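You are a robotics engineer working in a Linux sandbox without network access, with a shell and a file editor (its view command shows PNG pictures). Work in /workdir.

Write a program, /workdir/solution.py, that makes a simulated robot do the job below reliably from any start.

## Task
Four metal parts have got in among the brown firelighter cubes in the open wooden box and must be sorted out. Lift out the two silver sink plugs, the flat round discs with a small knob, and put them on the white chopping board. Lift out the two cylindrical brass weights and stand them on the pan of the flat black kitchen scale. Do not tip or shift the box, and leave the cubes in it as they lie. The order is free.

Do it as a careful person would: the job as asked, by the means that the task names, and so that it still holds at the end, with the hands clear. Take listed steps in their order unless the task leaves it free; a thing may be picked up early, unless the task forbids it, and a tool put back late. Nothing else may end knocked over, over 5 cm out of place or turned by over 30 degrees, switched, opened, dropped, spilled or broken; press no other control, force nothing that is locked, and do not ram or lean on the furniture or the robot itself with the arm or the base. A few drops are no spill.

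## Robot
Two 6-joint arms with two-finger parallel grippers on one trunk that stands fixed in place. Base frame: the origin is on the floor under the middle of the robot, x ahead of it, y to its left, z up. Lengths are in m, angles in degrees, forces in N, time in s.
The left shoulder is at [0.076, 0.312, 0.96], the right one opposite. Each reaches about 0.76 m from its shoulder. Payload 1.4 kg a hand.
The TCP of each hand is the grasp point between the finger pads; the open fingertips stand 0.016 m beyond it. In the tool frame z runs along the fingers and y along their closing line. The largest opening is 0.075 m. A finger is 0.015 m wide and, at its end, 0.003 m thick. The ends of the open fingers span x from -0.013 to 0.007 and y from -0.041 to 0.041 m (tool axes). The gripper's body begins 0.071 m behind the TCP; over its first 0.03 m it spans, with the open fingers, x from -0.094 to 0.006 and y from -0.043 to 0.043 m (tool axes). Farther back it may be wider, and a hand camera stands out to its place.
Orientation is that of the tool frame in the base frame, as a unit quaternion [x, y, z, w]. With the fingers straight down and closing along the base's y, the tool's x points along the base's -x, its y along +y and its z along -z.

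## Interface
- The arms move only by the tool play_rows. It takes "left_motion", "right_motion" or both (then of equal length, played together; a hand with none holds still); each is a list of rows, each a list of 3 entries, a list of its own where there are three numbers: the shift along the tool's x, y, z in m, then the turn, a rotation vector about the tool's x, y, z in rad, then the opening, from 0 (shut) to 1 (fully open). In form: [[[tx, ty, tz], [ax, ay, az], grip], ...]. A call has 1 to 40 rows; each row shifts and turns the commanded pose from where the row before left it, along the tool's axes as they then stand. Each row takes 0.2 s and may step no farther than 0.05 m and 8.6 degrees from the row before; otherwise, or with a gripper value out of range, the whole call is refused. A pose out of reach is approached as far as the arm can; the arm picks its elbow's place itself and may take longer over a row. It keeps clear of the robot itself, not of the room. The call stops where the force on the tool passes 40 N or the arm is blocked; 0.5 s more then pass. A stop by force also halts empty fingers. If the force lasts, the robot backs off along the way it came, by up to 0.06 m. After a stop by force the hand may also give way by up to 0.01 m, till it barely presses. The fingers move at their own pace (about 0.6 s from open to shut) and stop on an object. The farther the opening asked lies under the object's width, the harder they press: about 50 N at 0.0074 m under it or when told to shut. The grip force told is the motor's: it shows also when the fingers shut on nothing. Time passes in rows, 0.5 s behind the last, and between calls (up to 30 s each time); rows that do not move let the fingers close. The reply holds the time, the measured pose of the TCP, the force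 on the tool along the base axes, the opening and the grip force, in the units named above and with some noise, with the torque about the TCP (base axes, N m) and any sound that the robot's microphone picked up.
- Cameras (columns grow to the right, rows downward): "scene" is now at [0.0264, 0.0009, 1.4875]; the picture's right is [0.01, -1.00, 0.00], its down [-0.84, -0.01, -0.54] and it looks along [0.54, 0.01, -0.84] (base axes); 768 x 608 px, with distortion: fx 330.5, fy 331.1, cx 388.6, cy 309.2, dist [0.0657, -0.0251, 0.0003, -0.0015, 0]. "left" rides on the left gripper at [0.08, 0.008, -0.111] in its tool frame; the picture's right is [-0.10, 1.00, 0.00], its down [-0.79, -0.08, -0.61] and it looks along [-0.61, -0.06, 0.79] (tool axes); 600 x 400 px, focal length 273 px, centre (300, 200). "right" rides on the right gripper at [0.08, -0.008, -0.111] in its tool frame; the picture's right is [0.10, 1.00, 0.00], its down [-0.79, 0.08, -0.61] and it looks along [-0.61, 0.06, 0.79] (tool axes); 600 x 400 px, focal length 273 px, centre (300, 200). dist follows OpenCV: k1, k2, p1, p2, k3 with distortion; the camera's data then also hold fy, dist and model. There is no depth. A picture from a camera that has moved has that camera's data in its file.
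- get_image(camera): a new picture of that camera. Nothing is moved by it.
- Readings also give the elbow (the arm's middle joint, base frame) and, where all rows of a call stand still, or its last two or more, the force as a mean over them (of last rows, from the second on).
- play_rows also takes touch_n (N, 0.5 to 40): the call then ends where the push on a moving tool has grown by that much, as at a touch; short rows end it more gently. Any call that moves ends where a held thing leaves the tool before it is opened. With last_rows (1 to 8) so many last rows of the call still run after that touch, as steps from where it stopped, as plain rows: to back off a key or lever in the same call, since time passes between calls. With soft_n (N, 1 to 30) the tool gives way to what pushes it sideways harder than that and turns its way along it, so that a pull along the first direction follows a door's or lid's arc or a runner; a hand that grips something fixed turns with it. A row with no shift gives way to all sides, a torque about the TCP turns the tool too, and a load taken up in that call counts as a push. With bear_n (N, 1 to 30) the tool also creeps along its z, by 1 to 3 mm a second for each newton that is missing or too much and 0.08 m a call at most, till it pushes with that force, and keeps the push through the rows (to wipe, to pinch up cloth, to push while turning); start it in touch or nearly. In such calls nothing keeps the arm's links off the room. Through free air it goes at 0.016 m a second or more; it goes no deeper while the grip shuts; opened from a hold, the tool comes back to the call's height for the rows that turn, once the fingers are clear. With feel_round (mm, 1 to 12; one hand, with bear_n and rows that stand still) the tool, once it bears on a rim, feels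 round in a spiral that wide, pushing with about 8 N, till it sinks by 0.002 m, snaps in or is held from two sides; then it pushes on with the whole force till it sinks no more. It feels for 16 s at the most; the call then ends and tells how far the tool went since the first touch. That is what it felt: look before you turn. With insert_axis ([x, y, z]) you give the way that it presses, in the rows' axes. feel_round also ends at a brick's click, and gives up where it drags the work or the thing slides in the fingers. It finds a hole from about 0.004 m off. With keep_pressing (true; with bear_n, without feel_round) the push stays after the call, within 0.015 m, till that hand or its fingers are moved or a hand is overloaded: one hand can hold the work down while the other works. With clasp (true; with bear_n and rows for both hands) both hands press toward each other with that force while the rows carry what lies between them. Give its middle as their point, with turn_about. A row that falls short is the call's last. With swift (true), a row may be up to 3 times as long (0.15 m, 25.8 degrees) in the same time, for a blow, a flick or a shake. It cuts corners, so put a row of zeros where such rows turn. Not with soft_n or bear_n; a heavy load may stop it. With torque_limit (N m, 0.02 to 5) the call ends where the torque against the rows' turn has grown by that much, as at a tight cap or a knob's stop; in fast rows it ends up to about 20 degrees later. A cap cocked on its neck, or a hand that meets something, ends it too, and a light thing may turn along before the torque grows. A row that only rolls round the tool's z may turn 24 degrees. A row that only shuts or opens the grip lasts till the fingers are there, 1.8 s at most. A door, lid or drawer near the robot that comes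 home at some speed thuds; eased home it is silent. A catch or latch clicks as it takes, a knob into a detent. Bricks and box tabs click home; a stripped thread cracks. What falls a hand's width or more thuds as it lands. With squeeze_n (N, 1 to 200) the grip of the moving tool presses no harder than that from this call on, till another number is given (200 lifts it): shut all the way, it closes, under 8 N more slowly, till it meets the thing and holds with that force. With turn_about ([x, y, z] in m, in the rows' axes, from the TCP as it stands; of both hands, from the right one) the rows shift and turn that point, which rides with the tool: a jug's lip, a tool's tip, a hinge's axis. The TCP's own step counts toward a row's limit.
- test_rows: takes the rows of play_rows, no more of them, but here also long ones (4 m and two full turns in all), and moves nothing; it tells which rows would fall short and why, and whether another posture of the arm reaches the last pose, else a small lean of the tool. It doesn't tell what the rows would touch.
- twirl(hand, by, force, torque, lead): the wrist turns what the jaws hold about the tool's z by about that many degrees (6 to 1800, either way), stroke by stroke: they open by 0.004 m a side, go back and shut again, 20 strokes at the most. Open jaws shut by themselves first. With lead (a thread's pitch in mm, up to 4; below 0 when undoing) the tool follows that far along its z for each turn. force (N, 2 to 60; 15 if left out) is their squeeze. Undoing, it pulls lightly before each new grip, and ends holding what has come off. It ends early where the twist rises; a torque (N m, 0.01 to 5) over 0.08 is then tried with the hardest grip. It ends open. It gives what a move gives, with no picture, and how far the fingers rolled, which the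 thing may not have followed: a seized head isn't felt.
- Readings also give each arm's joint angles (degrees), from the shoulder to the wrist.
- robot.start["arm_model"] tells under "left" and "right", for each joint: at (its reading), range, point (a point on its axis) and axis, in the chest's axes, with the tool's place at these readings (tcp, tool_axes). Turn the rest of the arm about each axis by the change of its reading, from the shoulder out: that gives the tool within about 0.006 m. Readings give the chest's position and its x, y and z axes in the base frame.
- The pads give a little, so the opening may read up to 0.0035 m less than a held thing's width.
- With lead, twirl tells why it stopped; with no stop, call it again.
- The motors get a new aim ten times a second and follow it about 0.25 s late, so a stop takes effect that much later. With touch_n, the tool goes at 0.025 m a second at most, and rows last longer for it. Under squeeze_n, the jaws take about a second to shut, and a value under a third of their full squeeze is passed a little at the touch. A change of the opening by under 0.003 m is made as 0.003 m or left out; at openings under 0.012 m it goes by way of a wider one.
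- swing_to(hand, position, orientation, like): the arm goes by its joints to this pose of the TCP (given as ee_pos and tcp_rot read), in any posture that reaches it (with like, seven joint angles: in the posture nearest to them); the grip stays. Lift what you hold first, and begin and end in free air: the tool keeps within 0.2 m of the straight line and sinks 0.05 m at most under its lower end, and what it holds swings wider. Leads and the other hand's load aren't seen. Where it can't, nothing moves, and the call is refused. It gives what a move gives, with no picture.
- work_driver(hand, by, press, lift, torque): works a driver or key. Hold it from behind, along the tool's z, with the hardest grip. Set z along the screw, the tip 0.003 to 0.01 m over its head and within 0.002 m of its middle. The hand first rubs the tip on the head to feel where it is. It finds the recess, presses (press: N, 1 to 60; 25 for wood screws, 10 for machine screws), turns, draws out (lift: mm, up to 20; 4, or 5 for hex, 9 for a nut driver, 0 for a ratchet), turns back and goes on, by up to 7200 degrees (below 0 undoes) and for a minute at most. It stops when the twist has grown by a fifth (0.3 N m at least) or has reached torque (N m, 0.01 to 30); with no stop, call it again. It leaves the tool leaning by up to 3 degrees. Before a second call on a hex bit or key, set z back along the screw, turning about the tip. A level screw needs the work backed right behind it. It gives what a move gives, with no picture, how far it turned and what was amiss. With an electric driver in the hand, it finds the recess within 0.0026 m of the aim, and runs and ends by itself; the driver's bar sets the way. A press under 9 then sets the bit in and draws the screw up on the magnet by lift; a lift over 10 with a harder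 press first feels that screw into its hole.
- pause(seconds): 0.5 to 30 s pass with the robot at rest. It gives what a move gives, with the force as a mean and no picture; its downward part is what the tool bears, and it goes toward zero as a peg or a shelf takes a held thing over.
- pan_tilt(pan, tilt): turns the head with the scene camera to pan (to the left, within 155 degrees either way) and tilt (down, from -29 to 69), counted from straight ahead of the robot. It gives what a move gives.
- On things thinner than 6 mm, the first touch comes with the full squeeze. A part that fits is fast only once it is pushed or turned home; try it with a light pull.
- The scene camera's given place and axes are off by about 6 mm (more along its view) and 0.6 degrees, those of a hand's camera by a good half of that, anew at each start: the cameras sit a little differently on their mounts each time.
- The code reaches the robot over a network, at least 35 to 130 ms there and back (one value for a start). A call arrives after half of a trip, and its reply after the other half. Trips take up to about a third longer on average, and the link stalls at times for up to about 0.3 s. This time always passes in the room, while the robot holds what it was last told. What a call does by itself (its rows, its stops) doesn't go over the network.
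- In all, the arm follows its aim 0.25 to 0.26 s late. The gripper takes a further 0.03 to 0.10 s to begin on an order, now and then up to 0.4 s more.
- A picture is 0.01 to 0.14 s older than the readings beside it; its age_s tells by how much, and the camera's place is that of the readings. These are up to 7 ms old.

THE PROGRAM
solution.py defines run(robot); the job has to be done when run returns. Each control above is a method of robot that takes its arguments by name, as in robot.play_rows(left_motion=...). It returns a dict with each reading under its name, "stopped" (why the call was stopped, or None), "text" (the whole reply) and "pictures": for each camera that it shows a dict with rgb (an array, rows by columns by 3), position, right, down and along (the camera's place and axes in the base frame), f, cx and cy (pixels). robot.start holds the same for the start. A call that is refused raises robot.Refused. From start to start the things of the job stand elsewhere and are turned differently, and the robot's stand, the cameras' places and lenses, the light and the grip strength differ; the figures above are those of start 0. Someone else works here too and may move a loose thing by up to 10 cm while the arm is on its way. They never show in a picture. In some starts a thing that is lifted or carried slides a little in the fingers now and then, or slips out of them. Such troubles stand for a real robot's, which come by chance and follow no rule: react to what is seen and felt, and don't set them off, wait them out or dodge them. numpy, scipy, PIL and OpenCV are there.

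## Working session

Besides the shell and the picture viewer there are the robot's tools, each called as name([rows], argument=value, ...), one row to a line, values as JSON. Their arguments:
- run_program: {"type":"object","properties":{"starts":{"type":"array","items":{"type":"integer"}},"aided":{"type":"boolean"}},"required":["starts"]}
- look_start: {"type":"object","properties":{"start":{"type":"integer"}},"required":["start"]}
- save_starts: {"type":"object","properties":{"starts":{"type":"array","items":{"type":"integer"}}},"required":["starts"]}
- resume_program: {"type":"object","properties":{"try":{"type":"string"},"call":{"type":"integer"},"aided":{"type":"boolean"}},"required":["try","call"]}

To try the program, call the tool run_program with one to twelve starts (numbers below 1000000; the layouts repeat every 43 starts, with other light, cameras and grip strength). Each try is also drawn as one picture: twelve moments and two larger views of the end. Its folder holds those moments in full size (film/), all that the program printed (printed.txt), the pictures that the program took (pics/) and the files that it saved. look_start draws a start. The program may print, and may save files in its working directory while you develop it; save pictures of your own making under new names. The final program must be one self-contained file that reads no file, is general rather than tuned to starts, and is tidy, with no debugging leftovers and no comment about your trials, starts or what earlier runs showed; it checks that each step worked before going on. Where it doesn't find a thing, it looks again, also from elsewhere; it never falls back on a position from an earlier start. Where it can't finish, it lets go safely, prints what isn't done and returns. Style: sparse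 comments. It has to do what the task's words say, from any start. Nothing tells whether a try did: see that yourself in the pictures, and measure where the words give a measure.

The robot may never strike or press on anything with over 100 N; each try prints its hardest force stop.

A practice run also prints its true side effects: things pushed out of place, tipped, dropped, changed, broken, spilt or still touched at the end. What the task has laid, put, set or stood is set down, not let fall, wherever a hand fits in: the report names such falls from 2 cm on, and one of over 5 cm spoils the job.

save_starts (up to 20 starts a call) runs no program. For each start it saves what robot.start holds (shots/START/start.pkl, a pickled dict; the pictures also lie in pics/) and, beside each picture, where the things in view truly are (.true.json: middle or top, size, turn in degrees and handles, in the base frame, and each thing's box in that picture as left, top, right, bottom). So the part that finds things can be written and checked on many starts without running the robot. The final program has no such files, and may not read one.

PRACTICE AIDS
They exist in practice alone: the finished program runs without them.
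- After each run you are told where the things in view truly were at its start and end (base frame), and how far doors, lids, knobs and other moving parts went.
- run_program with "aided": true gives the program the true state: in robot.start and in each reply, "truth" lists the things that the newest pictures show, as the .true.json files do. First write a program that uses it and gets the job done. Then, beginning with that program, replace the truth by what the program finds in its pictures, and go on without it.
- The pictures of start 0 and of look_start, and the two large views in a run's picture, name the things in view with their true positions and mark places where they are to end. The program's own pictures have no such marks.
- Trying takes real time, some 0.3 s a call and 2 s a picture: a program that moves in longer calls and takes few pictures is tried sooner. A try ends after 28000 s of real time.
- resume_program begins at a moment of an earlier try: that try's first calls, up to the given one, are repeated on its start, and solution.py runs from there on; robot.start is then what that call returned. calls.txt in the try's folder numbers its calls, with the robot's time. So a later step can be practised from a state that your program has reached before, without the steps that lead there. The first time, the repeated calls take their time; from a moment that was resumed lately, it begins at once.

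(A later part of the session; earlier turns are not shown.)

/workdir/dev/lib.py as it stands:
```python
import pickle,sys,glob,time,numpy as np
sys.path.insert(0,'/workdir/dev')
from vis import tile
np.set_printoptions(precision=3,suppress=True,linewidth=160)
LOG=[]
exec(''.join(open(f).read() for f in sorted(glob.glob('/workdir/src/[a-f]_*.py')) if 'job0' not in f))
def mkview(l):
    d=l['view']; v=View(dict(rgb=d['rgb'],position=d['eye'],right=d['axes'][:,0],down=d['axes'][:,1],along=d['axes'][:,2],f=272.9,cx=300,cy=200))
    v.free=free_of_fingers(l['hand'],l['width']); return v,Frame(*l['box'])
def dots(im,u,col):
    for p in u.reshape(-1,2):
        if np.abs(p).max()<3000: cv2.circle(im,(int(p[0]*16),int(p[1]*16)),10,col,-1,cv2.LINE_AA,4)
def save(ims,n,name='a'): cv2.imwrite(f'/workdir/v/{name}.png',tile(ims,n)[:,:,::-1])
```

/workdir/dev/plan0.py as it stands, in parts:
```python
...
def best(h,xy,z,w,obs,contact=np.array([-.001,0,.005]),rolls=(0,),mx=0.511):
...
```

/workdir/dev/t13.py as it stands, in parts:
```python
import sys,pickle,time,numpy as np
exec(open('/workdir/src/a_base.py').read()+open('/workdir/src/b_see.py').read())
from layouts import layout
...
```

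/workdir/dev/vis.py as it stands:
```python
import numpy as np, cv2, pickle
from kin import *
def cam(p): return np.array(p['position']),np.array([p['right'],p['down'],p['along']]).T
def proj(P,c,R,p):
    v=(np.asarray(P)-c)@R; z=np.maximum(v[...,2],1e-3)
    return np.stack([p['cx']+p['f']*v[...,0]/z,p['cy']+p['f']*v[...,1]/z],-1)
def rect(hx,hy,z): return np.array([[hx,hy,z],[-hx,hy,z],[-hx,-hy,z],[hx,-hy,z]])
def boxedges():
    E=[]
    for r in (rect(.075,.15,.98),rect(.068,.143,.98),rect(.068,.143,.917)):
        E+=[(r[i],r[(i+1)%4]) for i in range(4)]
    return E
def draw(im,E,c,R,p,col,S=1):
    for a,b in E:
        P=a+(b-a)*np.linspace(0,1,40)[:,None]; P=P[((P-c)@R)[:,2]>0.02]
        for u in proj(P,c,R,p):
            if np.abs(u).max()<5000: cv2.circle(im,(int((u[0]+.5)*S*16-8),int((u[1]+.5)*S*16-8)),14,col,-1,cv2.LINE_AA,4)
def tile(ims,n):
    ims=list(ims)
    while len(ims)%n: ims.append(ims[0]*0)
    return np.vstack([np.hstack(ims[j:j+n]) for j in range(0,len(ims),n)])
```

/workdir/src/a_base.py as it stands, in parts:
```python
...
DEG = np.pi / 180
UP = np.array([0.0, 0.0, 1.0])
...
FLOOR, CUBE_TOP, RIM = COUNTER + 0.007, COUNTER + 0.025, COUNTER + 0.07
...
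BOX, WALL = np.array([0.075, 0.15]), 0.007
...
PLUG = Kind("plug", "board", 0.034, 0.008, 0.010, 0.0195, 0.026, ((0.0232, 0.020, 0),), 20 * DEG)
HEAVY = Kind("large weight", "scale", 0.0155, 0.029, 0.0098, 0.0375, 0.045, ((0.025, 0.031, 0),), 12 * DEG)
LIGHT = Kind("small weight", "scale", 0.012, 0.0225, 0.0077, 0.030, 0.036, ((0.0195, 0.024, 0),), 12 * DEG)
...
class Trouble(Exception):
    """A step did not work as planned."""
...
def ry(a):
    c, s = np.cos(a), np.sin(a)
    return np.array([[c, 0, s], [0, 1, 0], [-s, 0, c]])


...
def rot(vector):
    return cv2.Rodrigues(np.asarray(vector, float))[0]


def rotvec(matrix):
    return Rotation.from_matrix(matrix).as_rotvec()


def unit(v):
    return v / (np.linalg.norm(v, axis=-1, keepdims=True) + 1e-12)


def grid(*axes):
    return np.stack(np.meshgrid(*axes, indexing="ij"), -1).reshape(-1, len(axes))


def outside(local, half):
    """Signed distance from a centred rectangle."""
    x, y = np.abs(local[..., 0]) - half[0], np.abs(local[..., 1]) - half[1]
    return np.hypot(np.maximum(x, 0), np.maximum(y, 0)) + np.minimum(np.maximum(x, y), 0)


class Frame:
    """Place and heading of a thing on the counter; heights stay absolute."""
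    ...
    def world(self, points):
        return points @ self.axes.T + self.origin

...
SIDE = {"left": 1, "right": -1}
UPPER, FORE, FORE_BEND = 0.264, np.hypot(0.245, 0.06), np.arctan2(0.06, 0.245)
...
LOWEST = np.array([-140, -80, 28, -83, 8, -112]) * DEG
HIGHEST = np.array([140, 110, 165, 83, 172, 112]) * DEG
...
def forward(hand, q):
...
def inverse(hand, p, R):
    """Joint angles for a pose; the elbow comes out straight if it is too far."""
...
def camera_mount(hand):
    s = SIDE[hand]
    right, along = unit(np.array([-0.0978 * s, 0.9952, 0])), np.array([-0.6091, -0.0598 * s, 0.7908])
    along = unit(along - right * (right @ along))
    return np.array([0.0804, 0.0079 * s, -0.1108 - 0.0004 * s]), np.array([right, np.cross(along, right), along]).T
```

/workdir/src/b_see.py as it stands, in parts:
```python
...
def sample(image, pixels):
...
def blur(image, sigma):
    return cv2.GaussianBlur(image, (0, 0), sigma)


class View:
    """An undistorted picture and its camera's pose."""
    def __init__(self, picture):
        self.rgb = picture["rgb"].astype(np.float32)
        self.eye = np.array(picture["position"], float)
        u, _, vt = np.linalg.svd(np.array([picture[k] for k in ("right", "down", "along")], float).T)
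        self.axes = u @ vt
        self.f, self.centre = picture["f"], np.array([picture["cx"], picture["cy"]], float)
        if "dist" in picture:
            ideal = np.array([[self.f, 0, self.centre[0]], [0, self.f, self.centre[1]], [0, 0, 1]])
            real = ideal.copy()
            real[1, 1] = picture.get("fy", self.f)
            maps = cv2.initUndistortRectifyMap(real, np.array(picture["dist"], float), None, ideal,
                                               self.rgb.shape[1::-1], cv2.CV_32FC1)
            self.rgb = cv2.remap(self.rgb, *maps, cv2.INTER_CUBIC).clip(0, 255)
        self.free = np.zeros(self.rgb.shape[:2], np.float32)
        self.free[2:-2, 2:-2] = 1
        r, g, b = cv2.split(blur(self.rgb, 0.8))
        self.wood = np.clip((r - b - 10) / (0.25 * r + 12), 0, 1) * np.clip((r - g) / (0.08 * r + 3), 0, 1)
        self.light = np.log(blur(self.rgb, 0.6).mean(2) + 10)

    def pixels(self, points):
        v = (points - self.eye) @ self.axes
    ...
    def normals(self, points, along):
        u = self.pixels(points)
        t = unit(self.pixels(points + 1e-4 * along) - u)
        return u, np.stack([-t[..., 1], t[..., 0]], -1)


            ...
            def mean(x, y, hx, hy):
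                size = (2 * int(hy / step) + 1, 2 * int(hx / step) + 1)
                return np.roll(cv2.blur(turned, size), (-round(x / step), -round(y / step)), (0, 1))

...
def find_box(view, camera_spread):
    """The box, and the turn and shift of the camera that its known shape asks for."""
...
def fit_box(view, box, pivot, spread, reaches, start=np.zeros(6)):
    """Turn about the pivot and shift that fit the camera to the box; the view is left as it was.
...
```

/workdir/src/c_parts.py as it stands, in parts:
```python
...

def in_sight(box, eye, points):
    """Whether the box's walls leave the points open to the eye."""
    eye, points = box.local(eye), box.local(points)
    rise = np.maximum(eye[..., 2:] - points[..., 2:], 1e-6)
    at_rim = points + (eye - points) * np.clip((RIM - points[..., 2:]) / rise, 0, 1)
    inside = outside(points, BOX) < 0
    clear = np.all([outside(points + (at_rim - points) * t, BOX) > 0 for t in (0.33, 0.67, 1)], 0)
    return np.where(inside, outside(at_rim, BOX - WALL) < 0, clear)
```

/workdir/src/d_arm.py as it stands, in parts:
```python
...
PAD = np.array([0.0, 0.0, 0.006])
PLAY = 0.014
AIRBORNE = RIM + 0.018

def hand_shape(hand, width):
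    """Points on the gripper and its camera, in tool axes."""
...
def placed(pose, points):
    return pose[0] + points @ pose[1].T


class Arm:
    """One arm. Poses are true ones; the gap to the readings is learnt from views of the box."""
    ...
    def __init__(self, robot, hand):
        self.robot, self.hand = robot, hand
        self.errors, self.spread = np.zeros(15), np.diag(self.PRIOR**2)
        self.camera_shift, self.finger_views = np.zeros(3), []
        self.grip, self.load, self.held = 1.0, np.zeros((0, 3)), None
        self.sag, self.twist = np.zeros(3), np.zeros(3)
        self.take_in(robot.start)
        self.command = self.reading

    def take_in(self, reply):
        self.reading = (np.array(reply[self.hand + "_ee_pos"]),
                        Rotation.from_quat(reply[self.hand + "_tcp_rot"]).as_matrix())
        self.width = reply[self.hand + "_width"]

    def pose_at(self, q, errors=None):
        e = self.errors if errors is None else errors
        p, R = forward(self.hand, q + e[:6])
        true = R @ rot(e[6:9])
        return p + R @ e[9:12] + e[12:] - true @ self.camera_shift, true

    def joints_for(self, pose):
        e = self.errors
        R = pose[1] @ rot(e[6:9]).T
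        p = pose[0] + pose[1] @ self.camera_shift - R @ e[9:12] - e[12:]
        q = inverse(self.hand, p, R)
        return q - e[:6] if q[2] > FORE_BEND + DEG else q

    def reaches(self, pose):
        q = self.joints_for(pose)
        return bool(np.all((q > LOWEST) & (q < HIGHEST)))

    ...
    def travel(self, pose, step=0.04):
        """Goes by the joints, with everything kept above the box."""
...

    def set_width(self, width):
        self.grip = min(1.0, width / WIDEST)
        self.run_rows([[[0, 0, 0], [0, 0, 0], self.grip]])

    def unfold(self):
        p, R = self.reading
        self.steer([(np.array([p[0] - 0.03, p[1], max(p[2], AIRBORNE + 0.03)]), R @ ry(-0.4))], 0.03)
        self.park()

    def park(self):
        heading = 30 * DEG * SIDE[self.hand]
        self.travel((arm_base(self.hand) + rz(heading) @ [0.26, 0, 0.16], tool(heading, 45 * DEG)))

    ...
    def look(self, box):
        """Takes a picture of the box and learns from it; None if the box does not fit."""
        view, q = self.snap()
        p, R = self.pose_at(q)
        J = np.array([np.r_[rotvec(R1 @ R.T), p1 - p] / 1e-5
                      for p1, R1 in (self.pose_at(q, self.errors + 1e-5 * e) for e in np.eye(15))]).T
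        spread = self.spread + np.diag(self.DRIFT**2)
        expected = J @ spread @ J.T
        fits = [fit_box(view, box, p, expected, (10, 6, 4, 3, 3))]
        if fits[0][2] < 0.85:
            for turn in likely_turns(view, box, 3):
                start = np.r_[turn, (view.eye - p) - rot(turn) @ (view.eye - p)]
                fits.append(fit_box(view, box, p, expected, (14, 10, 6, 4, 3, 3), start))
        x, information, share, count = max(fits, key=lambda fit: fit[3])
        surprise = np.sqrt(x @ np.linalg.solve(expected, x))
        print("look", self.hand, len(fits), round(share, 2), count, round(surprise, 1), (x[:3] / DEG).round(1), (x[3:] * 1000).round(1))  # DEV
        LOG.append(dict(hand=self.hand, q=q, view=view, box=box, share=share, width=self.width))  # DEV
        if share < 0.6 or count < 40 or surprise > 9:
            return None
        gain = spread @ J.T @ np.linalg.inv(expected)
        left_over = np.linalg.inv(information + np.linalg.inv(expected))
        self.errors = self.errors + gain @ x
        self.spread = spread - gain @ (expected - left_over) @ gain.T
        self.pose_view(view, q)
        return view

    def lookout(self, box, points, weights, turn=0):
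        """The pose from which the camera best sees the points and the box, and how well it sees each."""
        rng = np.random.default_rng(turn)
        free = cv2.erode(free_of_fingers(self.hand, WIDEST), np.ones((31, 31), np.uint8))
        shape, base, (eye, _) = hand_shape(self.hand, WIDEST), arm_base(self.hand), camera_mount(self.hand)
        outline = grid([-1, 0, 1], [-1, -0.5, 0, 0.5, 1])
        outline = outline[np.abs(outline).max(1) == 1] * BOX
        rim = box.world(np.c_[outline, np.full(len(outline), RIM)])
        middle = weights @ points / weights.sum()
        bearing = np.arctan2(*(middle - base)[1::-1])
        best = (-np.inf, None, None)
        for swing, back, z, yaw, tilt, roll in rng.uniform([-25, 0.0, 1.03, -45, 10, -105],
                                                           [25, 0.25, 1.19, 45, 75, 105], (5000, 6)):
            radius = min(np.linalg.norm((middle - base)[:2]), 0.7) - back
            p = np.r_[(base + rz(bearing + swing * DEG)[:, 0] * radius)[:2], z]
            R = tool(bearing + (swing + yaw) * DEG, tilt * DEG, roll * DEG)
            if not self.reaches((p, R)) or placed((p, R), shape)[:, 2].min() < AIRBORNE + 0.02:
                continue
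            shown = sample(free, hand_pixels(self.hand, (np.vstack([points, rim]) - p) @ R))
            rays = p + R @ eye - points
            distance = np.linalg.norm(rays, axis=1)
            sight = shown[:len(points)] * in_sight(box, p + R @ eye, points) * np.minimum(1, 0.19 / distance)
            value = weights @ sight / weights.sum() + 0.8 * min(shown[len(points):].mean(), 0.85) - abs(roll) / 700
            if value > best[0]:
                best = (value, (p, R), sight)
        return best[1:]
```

```bash
cd /workdir/dev; cat > t17.py <<'E'
from lib import *
import json
L=pickle.load(open('/workdir/runs/012_start0/log.pkl','rb'))['looks']
ages=[json.load(open(f))['age_s'] for f in sorted(glob.glob('/workdir/runs/012_start0/pics/*right.json'))][1:]
for k in range(0,14,2):
    a,b=[cv2.cvtColor(L[j]['view']['rgb'],cv2.COLOR_RGB2GRAY).astype(np.float32)[:150] for j in(k,k+1)]
    print(k,ages[k:k+2],np.round(cv2.phaseCorrelate(a,b)[0],1),(rotvec(L[k]['view']['axes'].T@L[k+1]['view']['axes'])*273).round(1))
save([L[j]['view']['rgb'][:260] for j in (2,3,4,5,10,11)],2)
E
python t17.py; cut -c1-100 /workdir/runs/012_start0/calls.txt | sed -n 6,36p | tr '\n' ';'
```

```text
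0 [0.041, 0.014] [-0.1 -0.3] [-0.2  0.1  0. ]
2 [0.025, 0.018] [0.6 0.3] [2.8 0.1 1.7]
4 [0.039, 0.041] [  0.  -34.2] [ 0.2 -0.7  0.5]
6 [0.016, 0.019] [ 0.  -0.4] [-0.3  0.2  0. ]
8 [0.03, 0.032] [-0.2 15. ] [2.4 0.2 1.4]
10 [0.021, 0.043] [0.4 0.1] [1.7 0.3 0.4]
12 [0.043, 0.022] [ 0.1 -0.1] [-0.1 -0.2 -0.1]
6 9.2 s get_image;7 13.5 s play_rows;8 13.6 s get_image;9 16.2 s pause;10 16.3 s get_image;11 18.6 s play_rows;12 18.7 s get_image;13 21.4 s pause;14 21.4 s get_image;15 23.5 s play_rows;16 23.6 s get_image;17 26.2 s pause;18 26.3 s get_image;19 27.6 s play_rows;20 27.6 s get_image;21 30.2 s pause;22 30.3 s get_image;23 32.5 s play_rows;24 32.6 s get_image;25 35.1 s pause;26 35.2 s get_image;27 37.6 s play_rows;28 37.7 s get_image;29 40.3 s pause;30 40.4 s get_image;31 42.2 s play_rows;32 42.2 s get_image;33 44.8 s pause;34 44.9 s get_image;35 46.1 s play_rows;36 46.2 s get_image;
```

View /workdir/v/a.png

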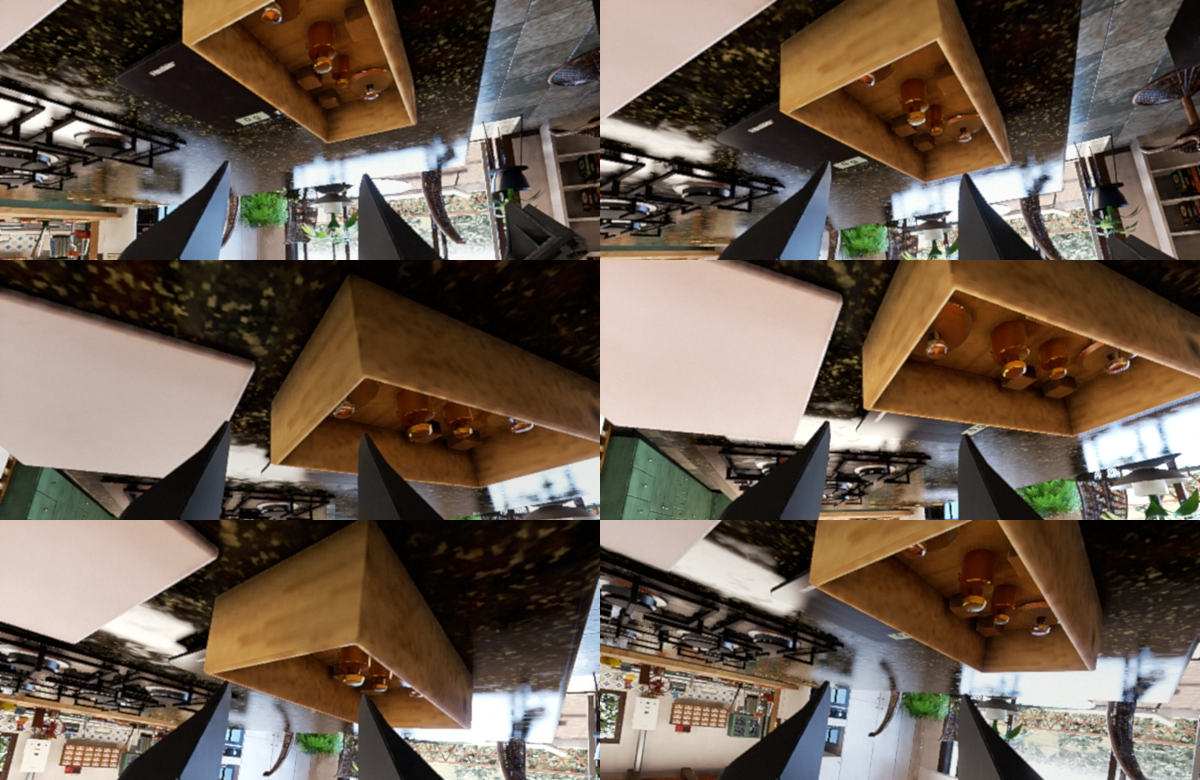

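```bash
cd /workdir/dev; cat > t18.py <<'E'
from lib import *
L=pickle.load(open('/workdir/runs/012_start0/log.pkl','rb'))['looks']
eye,ax=camera_mount('right')
def free(l,n=150):
    v,b=mkview(l); p,R=forward('right',l['q']); best=None; rng=np.random.default_rng(0); e0,a0=v.eye,v.axes
    for k in range(n):
        d=rng.normal()*6*DEG*(k>0); q=l['q']+[0,0,0,d-3.5*DEG,0,0]; p1,R1=forward('right',q); p1=p1+[-.02,.008,0]+rng.normal(size=3)*.006
        v.eye,v.axes=p1+R1@eye,R1@ax
        f=fit_box(v,b,p1,np.diag([4*DEG]*3+[.02]*3)**2,(20,14,10,6,4,3,3)); x=f[0]
        Rt=rot(x[:3])@R1; pt=p1+x[3:]
        if best is None or f[3]>best[0]: best=(f[3],f[2],pt,Rt)
        if f[2]>.9: break
    return best
for k in (2,4,8,10):
    a,b=free(L[k]),free(L[k+1]); p,R=forward('right',L[k+1]['q']); c=b[3].T@R
    pa=p+(a[2]-b[2]); Ra=a[3]@c
    print(k,round(a[1],2),round(b[1],2),'dp',(a[2]-b[2])*1000,'dq',(inverse('right',pa,Ra)-L[k+1]['q'])/DEG,'prev-q',(L[k-1]['q']-L[k+1]['q'])/DEG)
E
python t18.py
```

```text
2 0.98 0.94 dp [ 5.013  4.653 40.525] dq [ 0.224 -1.21  -5.101  0.363  0.216  0.232] prev-q [  6.841 -26.171  52.513 -45.938  18.84    9.094]
4 0.98 0.97 dp [-11.471  -8.118 -38.781] dq [ 0.184 -0.524  8.119 -1.911  0.451 -0.174] prev-q [ -5.679  11.403 -27.024  18.674 -27.366 -33.303]
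8 0.99 0.97 dp [2.019 1.304 8.925] dq [-0.029  3.564 -8.909  3.756 -0.104  0.12 ] prev-q [ 2.232 -7.053 14.718 -5.683 13.124 43.704]
10 0.94 0.98 dp [-16.83  -13.701 -50.022] dq [-0.021 -0.088  7.586 -0.331  0.175 -0.272] prev-q [ -6.843  21.698 -48.924  43.93  -18.532  -8.638]
```

```bash
cd /workdir/src; cat > /tmp/e.py <<'E'
LOG = []
def run(robot):
    import pickle, time
    arms = [Arm(robot, h) for h in SIDE]
    for a in arms: a.unfold()
    robot.pan_tilt(pan=-3, tilt=48)
    r = robot.get_image(camera="scene"); v = View(r["pictures"]["scene"])
    box, x = find_box(v, np.diag([0.6 * DEG] * 3 + [0.007] * 3) ** 2)
    a=arms[1]; out=[]
    Q=np.array([[30,41,29,78,67,-15],[37,21,72,37,86,-6],[30,41,29,78,67,-15],[36,36,47,65,95,19]])*DEG
    eye, axes = camera_mount(a.hand)
    for i,q in enumerate(Q):
        a.travel(a.pose_at(q))
        if i in (0,2): robot.pause(seconds=2); continue
        rs=[robot.get_image(camera=a.hand) for k in range(10)]
        print('reading',(inverse(a.hand,*a.reading)/DEG).round(1))
        for r in rs:
            view=View(r['pictures'][a.hand]); R = view.axes @ axes.T; q = inverse(a.hand, view.eye - R @ eye, R)
            print(r['taken'],r['pictures'][a.hand].get('age_s'),(q/DEG).round(1))
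            out.append(dict(hand=a.hand,q=q,width=a.width,view=dict(rgb=view.rgb.astype(np.uint8), eye=view.eye, axes=view.axes), box=(box.origin, box.yaw)))
    print(r['text'])
    a.park()
    pickle.dump(dict(looks=out), open('log.pkl', 'wb'))
E
cat a_base.py b_see.py c_parts.py d_arm.py /tmp/e.py > ../solution.py
```

```text
(no output)
```

run_program(starts=[0])

```text
start 0: the program ran to its end; ended at 32 s after 33 calls; force stops 0; side effects: none; picture: runs/013_start0/film.png
truly, at the start (base frame, m): plug middle [0.47, 0.264, 0.93], turned 90.0 degrees; chopping board top [0.675, -0.149, 0.919], turned 90.0 degrees; plug middle [0.51, 0.068, 0.93], turned 90.0 degrees; two hundred gram weight middle [0.49, 0.136, 0.94], turned 90.0 degrees; kitchen scale pan top [0.68, 0.148, 0.928], turned 180.0 degrees; hundred gram weight middle [0.49, 0.196, 0.935], turned 90.0 degrees; firelighter cube middle [0.535, 0.266, 0.926], turned 90.0 degrees; kindling box middle [0.49, 0.166, 0.945], turned -180.0 degrees; chopping board middle [0.675, -0.149, 0.914], turned 87.0 degrees; firelighter cube middle [0.535, 0.196, 0.926], turned 90.0 degrees
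truly, at the end (base frame, m): plug middle [0.47, 0.264, 0.93], turned 90.0 degrees; chopping board top [0.675, -0.149, 0.919], turned 90.0 degrees; plug middle [0.51, 0.068, 0.93], turned 90.0 degrees; two hundred gram weight middle [0.49, 0.136, 0.94], turned 90.0 degrees; kitchen scale pan top [0.68, 0.148, 0.928], turned 180.0 degrees; hundred gram weight middle [0.49, 0.196, 0.935], turned 90.0 degrees; firelighter cube middle [0.535, 0.266, 0.926], turned 90.0 degrees; kindling box middle [0.49, 0.166, 0.945], turned -180.0 degrees; firelighter cube middle [0.445, 0.136, 0.926], turned 90.0 degrees; firelighter cube middle [0.535, 0.196, 0.926], turned 90.0 degrees; kitchen scale tare button middle [0.625, 0.252, 0.929], slid to -0.0 (shut 0.0, open 0.002)
truly, parts that move: kitchen scale tare button slides from 0 (shut) to 2 (open) mm: -0 at the start, -0 to -0 on the way, -0 at the end; island chest top drawer slides from 0 (shut) to 440 (open) mm: 0 at the start, 0 to 0 on the way, 0 at the end; island chest second drawer slides from 0 (shut) to 440 (open) mm: 0 at the start, 0 to 0 on the way, 0 at the end
box 1.63 0.99
reading [36.9 21.1 70.6 37.6 85.8 -6.2]
 0.043 [36.8 21.1 71.2 37.3 85.6 -6.2]
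 0.023 [36.8 21.2 71.4 37.4 85.6 -6.2]
 0.037 [36.8 21.1 71.7 37.6 85.6 -6.2]
 0.017 [36.8 21.1 71.6 37.7 85.6 -6.2]
 0.031 [36.8 21.1 71.5 37.7 85.6 -6.2]
 0.021 [36.8 21.1 71.5 37.7 85.6 -6.2]
 0.035 [36.8 21.1 71.5 37.7 85.6 -6.2]
 0.025 [36.8 21.1 71.6 37.7 85.6 -6.2]
 0.015 [36.8 21.1 71.5 37.7 85.6 -6.2]
 0.029 [36.8 21.1 71.5 37.7 85.6 -6.2]
reading [35.8 35.6 46.  65.2 94.7 18.7]
 0.019 [35.8 35.1 46.4 65.  94.6 18.6]
 0.023 [35.8 34.7 46.8 64.9 94.6 18.7]
 0.013 [35.8 35.2 46.3 65.1 94.6 18.6]
 0.017 [35.8 35.8 45.9 65.4 94.6 18.6]
 0.03 [35.8 36.  46.  65.6 94.6 18.6]
 0.021 [35.9 36.1 46.1 65.8 94.6 18.6]
 0.034 [35.9 36.1 46.3 65.8 94.6 18.6]
 0.025 [35.9 36.1 46.3 65.8 94.6 18.7]
 0.028 [35.9 36.1 46.2 65.8 94.6 18.6]
 0.042 [35.9 36.1 46.3 65.8 94.6 18.6]
taken
```

```bash
cd /workdir/dev; cat > t17.py <<'E'
from lib import *
L=pickle.load(open('/workdir/runs/013_start0/log.pkl','rb'))['looks']
save([cv2.resize(l['view']['rgb'][:260],None,fx=.45,fy=.45,interpolation=cv2.INTER_AREA) for l in L],5)
E
python t17.py
```

```text
(no output)
```

View /workdir/v/a.png

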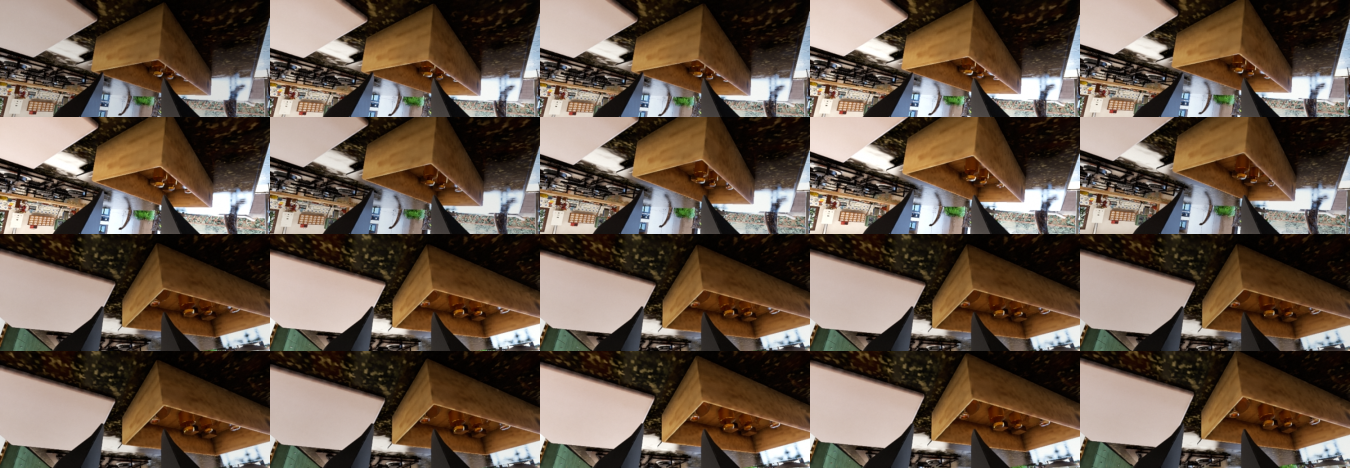

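```bash
cd /workdir/dev; cat > t18.py <<'E'
from lib import *
eye,ax=camera_mount('right')
from scipy.optimize import least_squares
def free(l,guess,n=150):
    v,b=mkview(l); best=None; rng=np.random.default_rng(0)
    for k in range(n):
        q=l['q']+guess+np.array([0,0,rng.normal()*5*DEG*(k>0),-3.5*DEG,0,0]); p1,R1=forward('right',q); p1=p1+[-.02,.008,-.005]+rng.normal(size=3)*.003*(k>0)
        v.eye,v.axes=p1+R1@eye,R1@ax
        f=fit_box(v,b,p1,np.diag([4*DEG]*3+[.02]*3)**2,(20,14,10,6,4,3,3)); x=f[0]
        if best is None or f[3]>best[0]: best=(f[3],f[2],p1+x[3:],rot(x[:3])@R1)
        if f[2]>.9: break
    return best
if __name__=='__main__':
  L=pickle.load(open('/workdir/runs/013_start0/log.pkl','rb'))['looks']
  for l in L:
    b=free(l,np.array([0,0,7*DEG,0,0,0])); p,R=forward('right',l['q'])
    print(round(b[1],2),(rotvec(b[3]@R.T)/DEG).round(1),((b[2]-p)*1000).round(1))
E
python t18.py; cut -c1-100 /workdir/runs/013_start0/calls.txt | sed -n 6,36p | tr '\n' ';'
```

```text
0.93 [-4.3  3.3  0.5] [-42.7  -9.4 -55.4]
0.94 [-4.1  3.1  0.5] [-43.1  -9.5 -53.2]
0.92 [-3.9  2.8  0.5] [-42.   -9.  -50.6]
0.92 [-3.7  2.6  0.5] [-40.7  -8.  -47.2]
0.95 [-3.5  2.3  0.5] [-39.8  -7.2 -44.8]
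0.95 [-3.1  1.9  0.4] [-38.3  -6.2 -40.5]
0.96 [-2.9  1.7  0.5] [-37.   -5.3 -38. ]
0.96 [-2.6  1.4  0.4] [-35.2  -3.7 -34.1]
0.98 [-2.2  0.9  0.4] [-34.1  -2.8 -30.3]
0.96 [-2.   0.7  0.4] [-33.2  -1.9 -27.8]
0.97 [-2.1  1.5  0.6] [-34.7   0.4 -31.3]
0.97 [-2.4  1.8  0.6] [-34.8   0.1 -32.8]
0.98 [-2.5  1.9  0.6] [-35.6  -0.  -31.6]
0.98 [-2.3  1.7  0.6] [-34.9   0.4 -28.8]
0.98 [-2.1  1.4  0.6] [-33.3   1.1 -26.4]
0.98 [-1.8  1.   0.6] [-32.3   1.7 -23.7]
0.98 [-1.6  0.7  0.6] [-31.8   2.2 -21.6]
0.98 [-1.3  0.4  0.6] [-30.3   3.2 -19. ]
0.98 [-1.1  0.1  0.6] [-29.6   3.8 -16.8]
0.98 [-0.8 -0.2  0.6] [-28.6   4.5 -14.8]
6 9.2 s get_image;7 14.9 s play_rows;8 17.5 s pause;9 19.9 s play_rows;10 19.9 s get_image;11 20.0 s get_image;12 20.1 s get_image;13 20.2 s get_image;14 20.3 s get_image;15 20.4 s get_image;16 20.4 s get_image;17 20.5 s get_image;18 20.6 s get_image;19 20.7 s get_image;20 22.8 s play_rows;21 25.3 s pause;22 27.5 s play_rows;23 27.6 s get_image;24 27.7 s get_image;25 27.8 s get_image;26 27.8 s get_image;27 27.9 s get_image;28 28.0 s get_image;29 28.1 s get_image;30 28.2 s get_image;31 28.2 s get_image;32 28.3 s get_image;33 32.4 s play_rows;
```

```bash
cd /workdir/src; python - <<'E'
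s=open('d_arm.py').read()
s=s.replace('''        self.sag, self.twist = np.zeros(3), np.zeros(3)
        self.take_in(robot.start)
        self.command = self.reading
''','''        self.take_in(robot.start)
        self.command, self.lag = self.q, np.zeros(6)
''')
a=s.index('    def take_in'); b=s.index('    def pose_at')
s=s[:a]+'''    def take_in(self, reply):
        axes = Rotation.from_quat(reply[self.hand + "_tcp_rot"]).as_matrix()
        self.q = inverse(self.hand, np.array(reply[self.hand + "_ee_pos"]), axes)
        self.width = reply[self.hand + "_width"]

'''+s[b:]
a=s.index('    def reaches'); b=s.index('    def set_width')
s=s[:a]+'''    def true_joints(self, pose):
        return inverse(self.hand, pose[0] - self.errors[12:], pose[1])

    def spare(self, pose):
        """How far the nearest joint, as read or in truth, is from its limit."""
        q = self.joints_for(pose)
        room = min((q - LOWEST).min(), (HIGHEST - q).min())
        if room < 0:
            return room
        q = self.true_joints(pose)
        return min(room, (q - LOWEST).min(), (HIGHEST - q).min())

    @property
    def pose(self):
        return self.pose_at(self.q)

    def shape(self):
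        return np.vstack([hand_shape(self.hand, self.width), self.load])

    def run_rows(self, rows):
        for first in range(0, len(rows), 40):
            reply = self.robot.play_rows(**{self.hand + "_motion": rows[first:first + 40]})
            self.take_in(reply)
            if reply["stopped"]:
                self.command = self.q + self.lag
                raise Trouble(f"the {self.hand} arm stopped: {reply['stopped']}")
            if self.held and abs(self.width - self.held) > 0.004:
                raise Trouble("the part has slipped")

    def unseen(self, q):
        """Joint motion that the readings hide; it is large near full stretch and follows slowly."""
        true = self.true_joints(self.pose_at(q))
        bend = min(q[2], true[2]) - FORE_BEND
        return np.r_[true - q, np.sqrt(bend**2 + 0.35) - bend]

    def steer(self, way, step):
        """Leads the arm through joint readings, allowing for its lag."""
        rows, unseen = [], self.unseen(self.q)
        for q in way:
            command = q + self.lag
            command[2] = max(command[2], FORE_BEND + 4 * DEG)
            (p0, R0), (p1, R1) = forward(self.hand, self.command), forward(self.hand, command)
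            turn, before, unseen = rotvec(R0.T @ R1), unseen, self.unseen(q)
            n = 1 + int(max(np.linalg.norm(p1 - p0) / step, np.linalg.norm(turn) / (7 * DEG),
                            np.abs(unseen - before).max() / (0.8 * DEG)))
            rows += [[((R0 @ rot(turn * i / n)).T @ (p1 - p0) / n).tolist(), (turn / n).tolist(), self.grip]
                     for i in range(n)]
            self.command = command
        self.run_rows(rows)

    def step_to(self, pose, step=0.008):
        """One move; what the arm misses it by is made up in the next."""
        q = self.joints_for(pose)
        self.steer([q], step)
        self.lag = np.clip(self.lag + q - self.q, -5 * DEG, 5 * DEG)
        STEPS.append((self.hand, q, self.command, self.q, self.pose[0] - pose[0], self.held))  # DEV
        return self.pose[0] - pose[0]

    @property
    def push(self):
        """How far the command lies below the hand."""
        return forward(self.hand, self.q)[0][2] - forward(self.hand, self.command)[0][2]

    def travel(self, pose, step=0.04):
        """Goes by the joints, with everything kept above the box."""
        start, end, shape = self.q, self.joints_for(pose), self.shape()
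        n = 1 + int(max(np.abs(end - start).max() / (6 * DEG), np.linalg.norm(pose[0] - self.pose[0]) / step))
        way = [start + (end - start) * i / n for i in range(1, n + 1)]
        for q in way[:-1]:
            while placed(self.pose_at(q), shape)[:, 2].min() < AIRBORNE:
                q[1] -= 0.3 * DEG
        self.lag = np.array([0, -0.5, -0.5, 0, 0, 0]) * DEG * (2 if self.held else 1)
        self.steer(way, 0.045)

'''+s[b:]
s=s.replace('''        p, R = self.reading
        self.steer([(np.array([p[0] - 0.03, p[1], max(p[2], AIRBORNE + 0.03)]), R @ ry(-0.4))], 0.03)
''','''        p, R = self.pose
        self.steer([self.joints_for((np.array([p[0] - 0.03, p[1], max(p[2], AIRBORNE + 0.03)]), R @ ry(-0.4)))], 0.03)
''')
s=s.replace('''            if not self.reaches((p, R)) or placed''','''            if self.spare((p, R)) < 0 or self.joints_for((p, R))[2] < 42 * DEG:
                continue
            if placed''').replace("PLAY = 0.014\n","")
open('d_arm.py','w').write(s)
E
cat > e_job0.py <<'E'
LOG = []; STEPS=[]
def run(robot):
    import pickle, time
    arms = [Arm(robot, h) for h in SIDE]
    for a in arms: a.unfold()
    robot.pan_tilt(pan=-3, tilt=48)
    r = robot.get_image(camera="scene"); v = View(r["pictures"]["scene"])
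    box, x = find_box(v, np.diag([0.6 * DEG] * 3 + [0.007] * 3) ** 2)
    pts = box.world(grid(np.linspace(-.04, .04, 3), np.linspace(-.11, .11, 7), [FLOOR + .003, FLOOR + .025]))
    for a in arms:
        w = np.ones(len(pts))
        for k in range(3):
            pose, sight = a.lookout(box, pts, w, k); w *= 1 - 0.8 * sight
            a.travel(pose); a.look(box)
        for k in range(2):
            p,R=pose; a.step_to(pose)
        a.park()
    out = [dict(l, view=dict(rgb=l['view'].rgb.astype(np.uint8), eye=l['view'].eye, axes=l['view'].axes), box=(box.origin, box.yaw)) for l in LOG]
    pickle.dump(dict(looks=out, scene=r, arms=[(a.errors, a.camera_shift) for a in arms]), open('log.pkl', 'wb'))
E
cat a_base.py b_see.py c_parts.py d_arm.py e_job0.py | grep -v 'print("mount"' > ../solution.py; cd ..; python -c "import solution"
```

```text
(no output)
```

run_program(starts=[0,12,18,30], aided=true)

```text
start 0: the program ran to its end; ended at 42 s after 24 calls; force stops 0; side effects: none; picture: runs/014_start0/film.png
truly, at the start (base frame, m): plug middle [0.47, 0.264, 0.93], turned 90.0 degrees; chopping board top [0.675, -0.149, 0.919], turned 90.0 degrees; plug middle [0.51, 0.068, 0.93], turned 90.0 degrees; two hundred gram weight middle [0.49, 0.136, 0.94], turned 90.0 degrees; kitchen scale pan top [0.68, 0.148, 0.928], turned 180.0 degrees; hundred gram weight middle [0.49, 0.196, 0.935], turned 90.0 degrees; firelighter cube middle [0.535, 0.266, 0.926], turned 90.0 degrees; kindling box middle [0.49, 0.166, 0.945], turned -180.0 degrees; chopping board middle [0.675, -0.149, 0.914], turned 87.0 degrees; firelighter cube middle [0.535, 0.196, 0.926], turned 90.0 degrees
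truly, at the end (base frame, m): plug middle [0.47, 0.264, 0.93], turned 90.0 degrees; chopping board top [0.675, -0.149, 0.919], turned 90.0 degrees; plug middle [0.51, 0.068, 0.93], turned 90.0 degrees; two hundred gram weight middle [0.49, 0.136, 0.94], turned 90.0 degrees; kitchen scale pan top [0.68, 0.148, 0.928], turned 180.0 degrees; hundred gram weight middle [0.49, 0.196, 0.935], turned 90.0 degrees; firelighter cube middle [0.535, 0.266, 0.926], turned 90.0 degrees; kindling box middle [0.49, 0.166, 0.945], turned -180.0 degrees; firelighter cube middle [0.445, 0.136, 0.926], turned 90.0 degrees; firelighter cube middle [0.535, 0.196, 0.926], turned 90.0 degrees; kitchen scale tare button middle [0.625, 0.252, 0.929], slid to -0.0 (shut 0.0, open 0.002)
truly, parts that move: kitchen scale tare button slides from 0 (shut) to 2 (open) mm: -0 at the start, -0 to -0 on the way, -0 at the end; island chest top drawer slides from 0 (shut) to 440 (open) mm: 0 at the start, 0 to 0 on the way, 0 at the end
box 1.64 0.99
look left 1 0.96 204 2.1 [ 0.4  0.9 -3.8] [-1.8  6.1 -3.2]
look left 4 0.84 165 1.1 [-0.2  0.2 -0.1] [-1.3 -1.5 -0.4]
look left 1 0.86 157 1.3 [0.2 0.3 0. ] [-0.1  1.5  0.1]
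look right 4 1.0 204 2.6 [ 1.5 -3.5  0.3] [-21.2   6.3  11.5]
look right 1 0.99 170 2.5 [-0.7 -1.1 -1.1] [-0.6  4.7 -0.6]
look right 1 0.98 232 2.9 [-0.1  0.1  0.3] [-1.3  3.7  1.1]

start 12: the program ran to its end; ended at 43 s after 24 calls; force stops 0; side effects: none; picture: runs/014_start12/film.png
truly, at the start (base frame, m): plug middle [0.755, 0.091, 0.93], turned 45.0 degrees; chopping board top [0.576, -0.312, 0.919], turned 48.0 degrees; plug middle [0.645, -0.076, 0.93], turned 45.0 degrees; two hundred gram weight middle [0.679, -0.014, 0.94], turned 45.0 degrees; kitchen scale pan top [0.822, -0.14, 0.928], turned 135.0 degrees; hundred gram weight middle [0.721, 0.028, 0.935], turned 45.0 degrees; chopping board middle [0.576, -0.312, 0.914], turned 45.0 degrees; island chest top drawer middle [0.632, -0.231, 0.785], slid to 0.0 (shut 0.0, open 0.44); island chest second drawer middle [0.632, -0.231, 0.655], slid to 0.0 (shut 0.0, open 0.44); kindling box middle [0.7, 0.007, 0.945], turned 135.0 degrees
truly, at the end (base frame, m): plug middle [0.755, 0.091, 0.93], turned 45.0 degrees; chopping board top [0.576, -0.312, 0.919], turned 48.0 degrees; plug middle [0.645, -0.076, 0.93], turned 45.0 degrees; two hundred gram weight middle [0.679, -0.014, 0.94], turned 45.0 degrees; kitchen scale pan top [0.822, -0.14, 0.928], turned 135.0 degrees; hundred gram weight middle [0.721, 0.028, 0.935], turned 45.0 degrees; chopping board middle [0.576, -0.312, 0.914], turned 45.0 degrees
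truly, parts that move: island chest top drawer slides from 0 (shut) to 440 (open) mm: 0 at the start, 0 to 0 on the way, 0 at the end; island chest second drawer slides from 0 (shut) to 440 (open) mm: 0 at the start, 0 to 0 on the way, 0 at the end; kitchen scale tare button slides from 0 (shut) to 2 (open) mm: -0 at the start, -0 to -0 on the way, -0 at the end
box 1.57 1.0
look left 4 0.99 187 1.7 [-0.6 -3.7  1.4] [0.5 5.3 8.4]
look left 1 0.97 237 1.1 [0.3 0.2 0.1] [-1.7  0.3 -3.3]
look left 1 0.91 262 2.0 [-0.2 -0.3 -0.3] [-1.5 -2.1 -1.3]
look right 1 0.95 171 1.7 [0.8 1.8 1.8] [ 10.1   8.9 -10.7]
look right 1 0.94 150 1.1 [0.  0.  0.1] [-1.9  1.7  2.7]
look right 1 0.98 178 1.4 [-0.4  0.4 -0.2] [-0.6 -1.8 -0.6]

start 18: the program ran to its end; ended at 48 s after 24 calls; force stops 0; side effects: none; picture: runs/014_start18/film.png
truly, at the start (base frame, m): plug middle [0.52, 0.118, 0.93], turned 90.0 degrees; chopping board top [0.706, -0.286, 0.919], turned -81.0 degrees; plug middle [0.56, -0.078, 0.93], turned 90.0 degrees; two hundred gram weight middle [0.54, -0.01, 0.94], turned 90.0 degrees; kitchen scale pan top [0.73, 0.002, 0.928], turned 180.0 degrees; hundred gram weight middle [0.54, 0.05, 0.935], turned 90.0 degrees; firelighter cube middle [0.585, 0.12, 0.926], turned 90.0 degrees; kindling box middle [0.54, 0.02, 0.945], turned -180.0 degrees; firelighter cube middle [0.585, 0.05, 0.926], turned 90.0 degrees; chopping board middle [0.706, -0.286, 0.914], turned -84.0 degrees; kitchen scale tare button middle [0.675, 0.106, 0.929], slid to -0.0 (shut 0.0, open 0.002); island chest second drawer middle [0.66, -0.166, 0.655], slid to 0.0 (shut 0.0, open 0.44)
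truly, at the end (base frame, m): plug middle [0.52, 0.118, 0.93], turned 90.0 degrees; chopping board top [0.706, -0.286, 0.919], turned -81.0 degrees; plug middle [0.56, -0.078, 0.93], turned 90.0 degrees; two hundred gram weight middle [0.54, -0.01, 0.94], turned 90.0 degrees; kitchen scale pan top [0.73, 0.002, 0.928], turned 180.0 degrees; hundred gram weight middle [0.54, 0.05, 0.935], turned 90.0 degrees
truly, parts that move: kitchen scale tare button slides from 0 (shut) to 2 (open) mm: -0 at the start, -0 to -0 on the way, -0 at the end; island chest second drawer slides from 0 (shut) to 440 (open) mm: 0 at the start, 0 to 0 on the way, 0 at the end
box 1.54 0.9
look left 4 1.0 221 1.4 [-1.5 -1.3  2.8] [1.8 2.7 6.7]
look left 1 0.98 198 1.8 [-0.4  0.3 -0.3] [-7.5 -4.1  1.6]
look left 1 0.99 204 1.6 [ 0.2 -0.1  0.2] [ 1.5  0.  -1.5]
look right 4 0.99 169 1.4 [-0.8  2.8 -1.9] [ 0.2 -2.5 -6.1]
look right 1 0.97 182 1.6 [-0.5  1.   0.8] [-0.7  0.1 -0.3]
look right 1 0.97 226 1.4 [-0.2  0.1  0.2] [-0.4  1.  -0.3]

start 30: the program ran to its end; ended at 44 s after 24 calls; force stops 0; side effects: none; picture: runs/014_start30/film.png
truly, at the start (base frame, m): plug middle [0.47, 0.239, 0.93], turned 90.0 degrees; chopping board top [0.632, -0.251, 0.919], turned 27.0 degrees; plug middle [0.51, 0.043, 0.93], turned 90.0 degrees; two hundred gram weight middle [0.49, 0.111, 0.94], turned 90.0 degrees; kitchen scale pan top [0.68, 0.123, 0.928], turned -180.0 degrees; hundred gram weight middle [0.49, 0.171, 0.935], turned 90.0 degrees; firelighter cube middle [0.445, 0.111, 0.926], turned 90.0 degrees; firelighter cube middle [0.535, 0.241, 0.926], turned 90.0 degrees; kindling box middle [0.49, 0.141, 0.945], turned -180.0 degrees; firelighter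 cube middle [0.535, 0.171, 0.926], turned 90.0 degrees; kitchen scale tare button middle [0.625, 0.227, 0.929], slid to -0.0 (shut 0.0, open 0.002); kitchen scale middle [0.68, 0.141, 0.919], turned -180.0 degrees
truly, at the end (base frame, m): plug middle [0.47, 0.239, 0.93], turned 90.0 degrees; chopping board top [0.632, -0.251, 0.919], turned 27.0 degrees; plug middle [0.51, 0.043, 0.93], turned 90.0 degrees; two hundred gram weight middle [0.49, 0.111, 0.94], turned 90.0 degrees; kitchen scale pan top [0.68, 0.123, 0.928], turned -180.0 degrees; hundred gram weight middle [0.49, 0.171, 0.935], turned 90.0 degrees; firelighter cube middle [0.535, 0.241, 0.926], turned 90.0 degrees; kindling box middle [0.49, 0.141, 0.945], turned -180.0 degrees; firelighter cube middle [0.445, 0.111, 0.926], turned 90.0 degrees; firelighter cube middle [0.535, 0.171, 0.926], turned 90.0 degrees; chopping board middle [0.632, -0.251, 0.914], turned 24.0 degrees; kitchen scale tare button middle [0.625, 0.227, 0.929], slid to -0.0 (shut 0.0, open 0.002)
truly, parts that move: kitchen scale tare button slides from 0 (shut) to 2 (open) mm: -0 at the start, -0 to -0 on the way, -0 at the end; island chest top drawer slides from 0 (shut) to 440 (open) mm: 0 at the start, 0 to 0 on the way, 0 at the end
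box 1.66 1.0
look left 4 0.98 207 1.7 [ 2.  -2.5 -2.4] [-2.9 -5.9  4.5]
look left 1 0.97 229 1.8 [ 0.1  0.7 -0.4] [-0.2 -3.5  1.4]
look left 1 0.98 209 1.1 [ 0.  -0.   0.2] [ 0.9  0.2 -0.6]
look right 4 0.86 202 1.9 [-2.2  3.2  1. ] [  3.9  -9.2 -12.2]
look right 1 0.86 219 1.2 [0.  0.1 0.1] [-1.5  0.4 -0.7]
look right 4 0.88 216 4.1 [-0.1 -0.2  0.1] [ 1.  -8.   0.1]
```

```bash
cd /workdir/src; cat >> c_parts.py <<'E'
def outline_of(kind):
    """Edge points of an upright part: offsets toward the eye, sideways and up, then their directions."""
    rows = []

    def ring(radius, z, first, last, n):
        for a in np.linspace(first, last, n) * DEG:
            rows.append([radius * np.cos(a), radius * np.sin(a), z, -np.sin(a), np.cos(a), 0])

    def flanks(radius, low, high, n):
        rows.extend([0, s * radius, z, 0, 0, 1] for s in (-1, 1) for z in np.linspace(low, high, n))

    if kind is PLUG:
        ring(0.0335, 0.0035, -90, 90, 15)
        ring(0.0335, 0.006, 102, 258, 13)
    else:
        ring(kind.radius, 0.0005, -70, 70, 7)
        flanks(kind.radius, 0.003, kind.shoulder - 0.002, 6)
        ring(kind.radius - 0.0005, kind.shoulder - 0.0005, -100, 100, 9)
    ring(kind.knob - 0.0003, kind.knob_low + 0.002, -90, 90, 8)
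    ring(kind.knob - 0.0005, kind.height - 0.0015, 90, 270, 8)
    return np.array(rows)


def edge_tensor(view):
    if view.tensor is None:
        colour = np.log(blur(view.rgb, 0.9) + 14)
        gx, gy = (cv2.Sobel(colour, -1, *d) / 8 for d in ((1, 0), (0, 1)))
        view.tensor = blur(np.dstack([(gx * gx).sum(2), (gx * gy).sum(2), (gy * gy).sum(2)]), 0.7)
    return view.tensor


def evidence(view, box, kind, feet):
    """Summed edge agreement for a part standing at each place, and the weight of what shows."""
    shape = outline_of(kind)
    toward = unit((view.eye - feet) * [1, 1, 0])
    axes = np.stack([toward, np.cross(UP, toward), np.broadcast_to(UP, toward.shape)], 1)
    points = feet[:, None] + shape[:, :3] @ axes
    u, n = view.normals(points, shape[:, 3:] @ axes)
    xx, xy, yy = np.moveaxis(sample(edge_tensor(view), u), -1, 0)
    across = np.maximum(xx * n[..., 0] ** 2 + 2 * xy * n[..., 0] * n[..., 1] + yy * n[..., 1] ** 2, 0)
    across, along = np.sqrt(across), np.sqrt(np.maximum(xx + yy - across, 0))
    weight = sample(view.free, u) * in_sight(box, view.eye, points, 0.002) / len(shape)
    weight *= np.minimum(1, 0.2 / np.linalg.norm(view.eye - feet, axis=1))[:, None]
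    return (weight * (across - along) / (across + along + 0.04)).sum(1), weight.sum(1)


def match(views, box, kind, feet):
    total, weight = np.sum([evidence(view, box, kind, feet) for view in views], 0)
    return total / (weight + 0.3)


E
python - <<'E'
s=open('/workdir/src/c_parts.py').read()
s=s.replace("def in_sight(box, eye, points):","def in_sight(box, eye, points, margin=0.0):").replace("outside(at_rim, BOX - WALL) < 0","outside(at_rim, BOX - WALL) < -margin").replace("BOX) > 0 for t","BOX) > margin for t")
open('/workdir/src/c_parts.py','w').write(s)
s=open('/workdir/src/b_see.py').read()
s=s.replace("        self.light = np.log(blur(self.rgb, 0.6).mean(2) + 10)\n","        self.light = np.log(blur(self.rgb, 0.6).mean(2) + 10)\n        self.tensor = None\n")
open('/workdir/src/b_see.py','w').write(s)
E
cd ../dev; cat > t19.py <<'E'
from lib import *
TRUE={PLUG:[(.02,-.098),(-.02,.098)],HEAVY:[(0,.03)],LIGHT:[(0,-.03)]}
ims=[]
for run in sorted(glob.glob('/workdir/runs/01[14]_*')):
    L=[l for l in pickle.load(open(run+'/log.pkl','rb'))['looks'] if l['share']>.8]; V=[mkview(l)[0] for l in L]; b=Frame(*L[0]['box'])
    if b.yaw<1.5: b=Frame(b.origin,b.yaw+np.pi)
    xs,ys=np.arange(-.056,.057,.002),np.arange(-.13,.131,.002); G=grid(xs,ys,[FLOOR]); t0=time.time(); line=run[-10:]
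    for k in TRUE:
        m=match(V,b,k,b.world(G)); m[outside(G,BOX-WALL)>-k.radius+.002]=0
        ims.append(cv2.resize(cv2.applyColorMap((m.reshape(len(xs),-1)*600).clip(0,255).astype(np.uint8),cv2.COLORMAP_INFERNO)[:,:,::-1],None,fx=3,fy=3))
        far=np.ones(len(G),bool)
        for t in TRUE[k]:
            near=np.linalg.norm(G[:,:2]-t,axis=1)<.012; far&=~near; c=G[near][m[near].argmax()]
            F=c+grid(np.arange(-4,5)*.0005,np.arange(-4,5)*.0005,[0]); f=match(V,b,k,b.world(F))
            single=[]
            line+=f' {k.name[:2]} {f.max():.2f} {((F[f.argmax()][:2]-t)*1000).round(1)}'
        line+=f' ({m[far].max():.2f})'
    print(line,round(time.time()-t0,1))
save(ims,3)
E
python t19.py
```

```text
011_start0 pl 0.32 [0.5 0.5] pl 0.36 [0. 1.] (0.15) la 0.29 [0. 0.] (0.13) sm 0.27 [0.5 0. ] (0.15) 1.5
11_start25 pl 0.29 [0. 0.] pl 0.40 [ 0.  -0.5] (0.15) la 0.37 [-0.5 -1. ] (0.09) sm 0.26 [0. 0.] (0.16) 1.9
011_start9 pl 0.36 [0.5 1. ] pl 0.41 [ 0.5 -0.5] (0.13) la 0.30 [ 0.  -0.5] (0.09) sm 0.32 [0.  0.5] (0.12) 1.7
014_start0 pl 0.30 [0.5 1.5] pl 0.37 [0.5 0. ] (0.13) la 0.32 [0. 0.] (0.13) sm 0.27 [1.  0.5] (0.14) 1.4
14_start12 pl 0.25 [ 1.5 -1. ] pl 0.30 [ 0.5 -0.5] (0.15) la 0.24 [ 0.  -2.5] (0.13) sm 0.14 [0.5 1.5] (0.15) 1.4
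14_start18 pl 0.33 [0.  0.5] pl 0.36 [ 0.5 -1.5] (0.15) la 0.29 [ 0. -1.] (0.11) sm 0.23 [0. 0.] (0.13) 1.4
14_start30 pl 0.30 [0.5 0.5] pl 0.27 [ 0.  -0.5] (0.15) la 0.24 [ 0.  -1.5] (0.10) sm 0.22 [0. 0.] (0.12) 1.6
```

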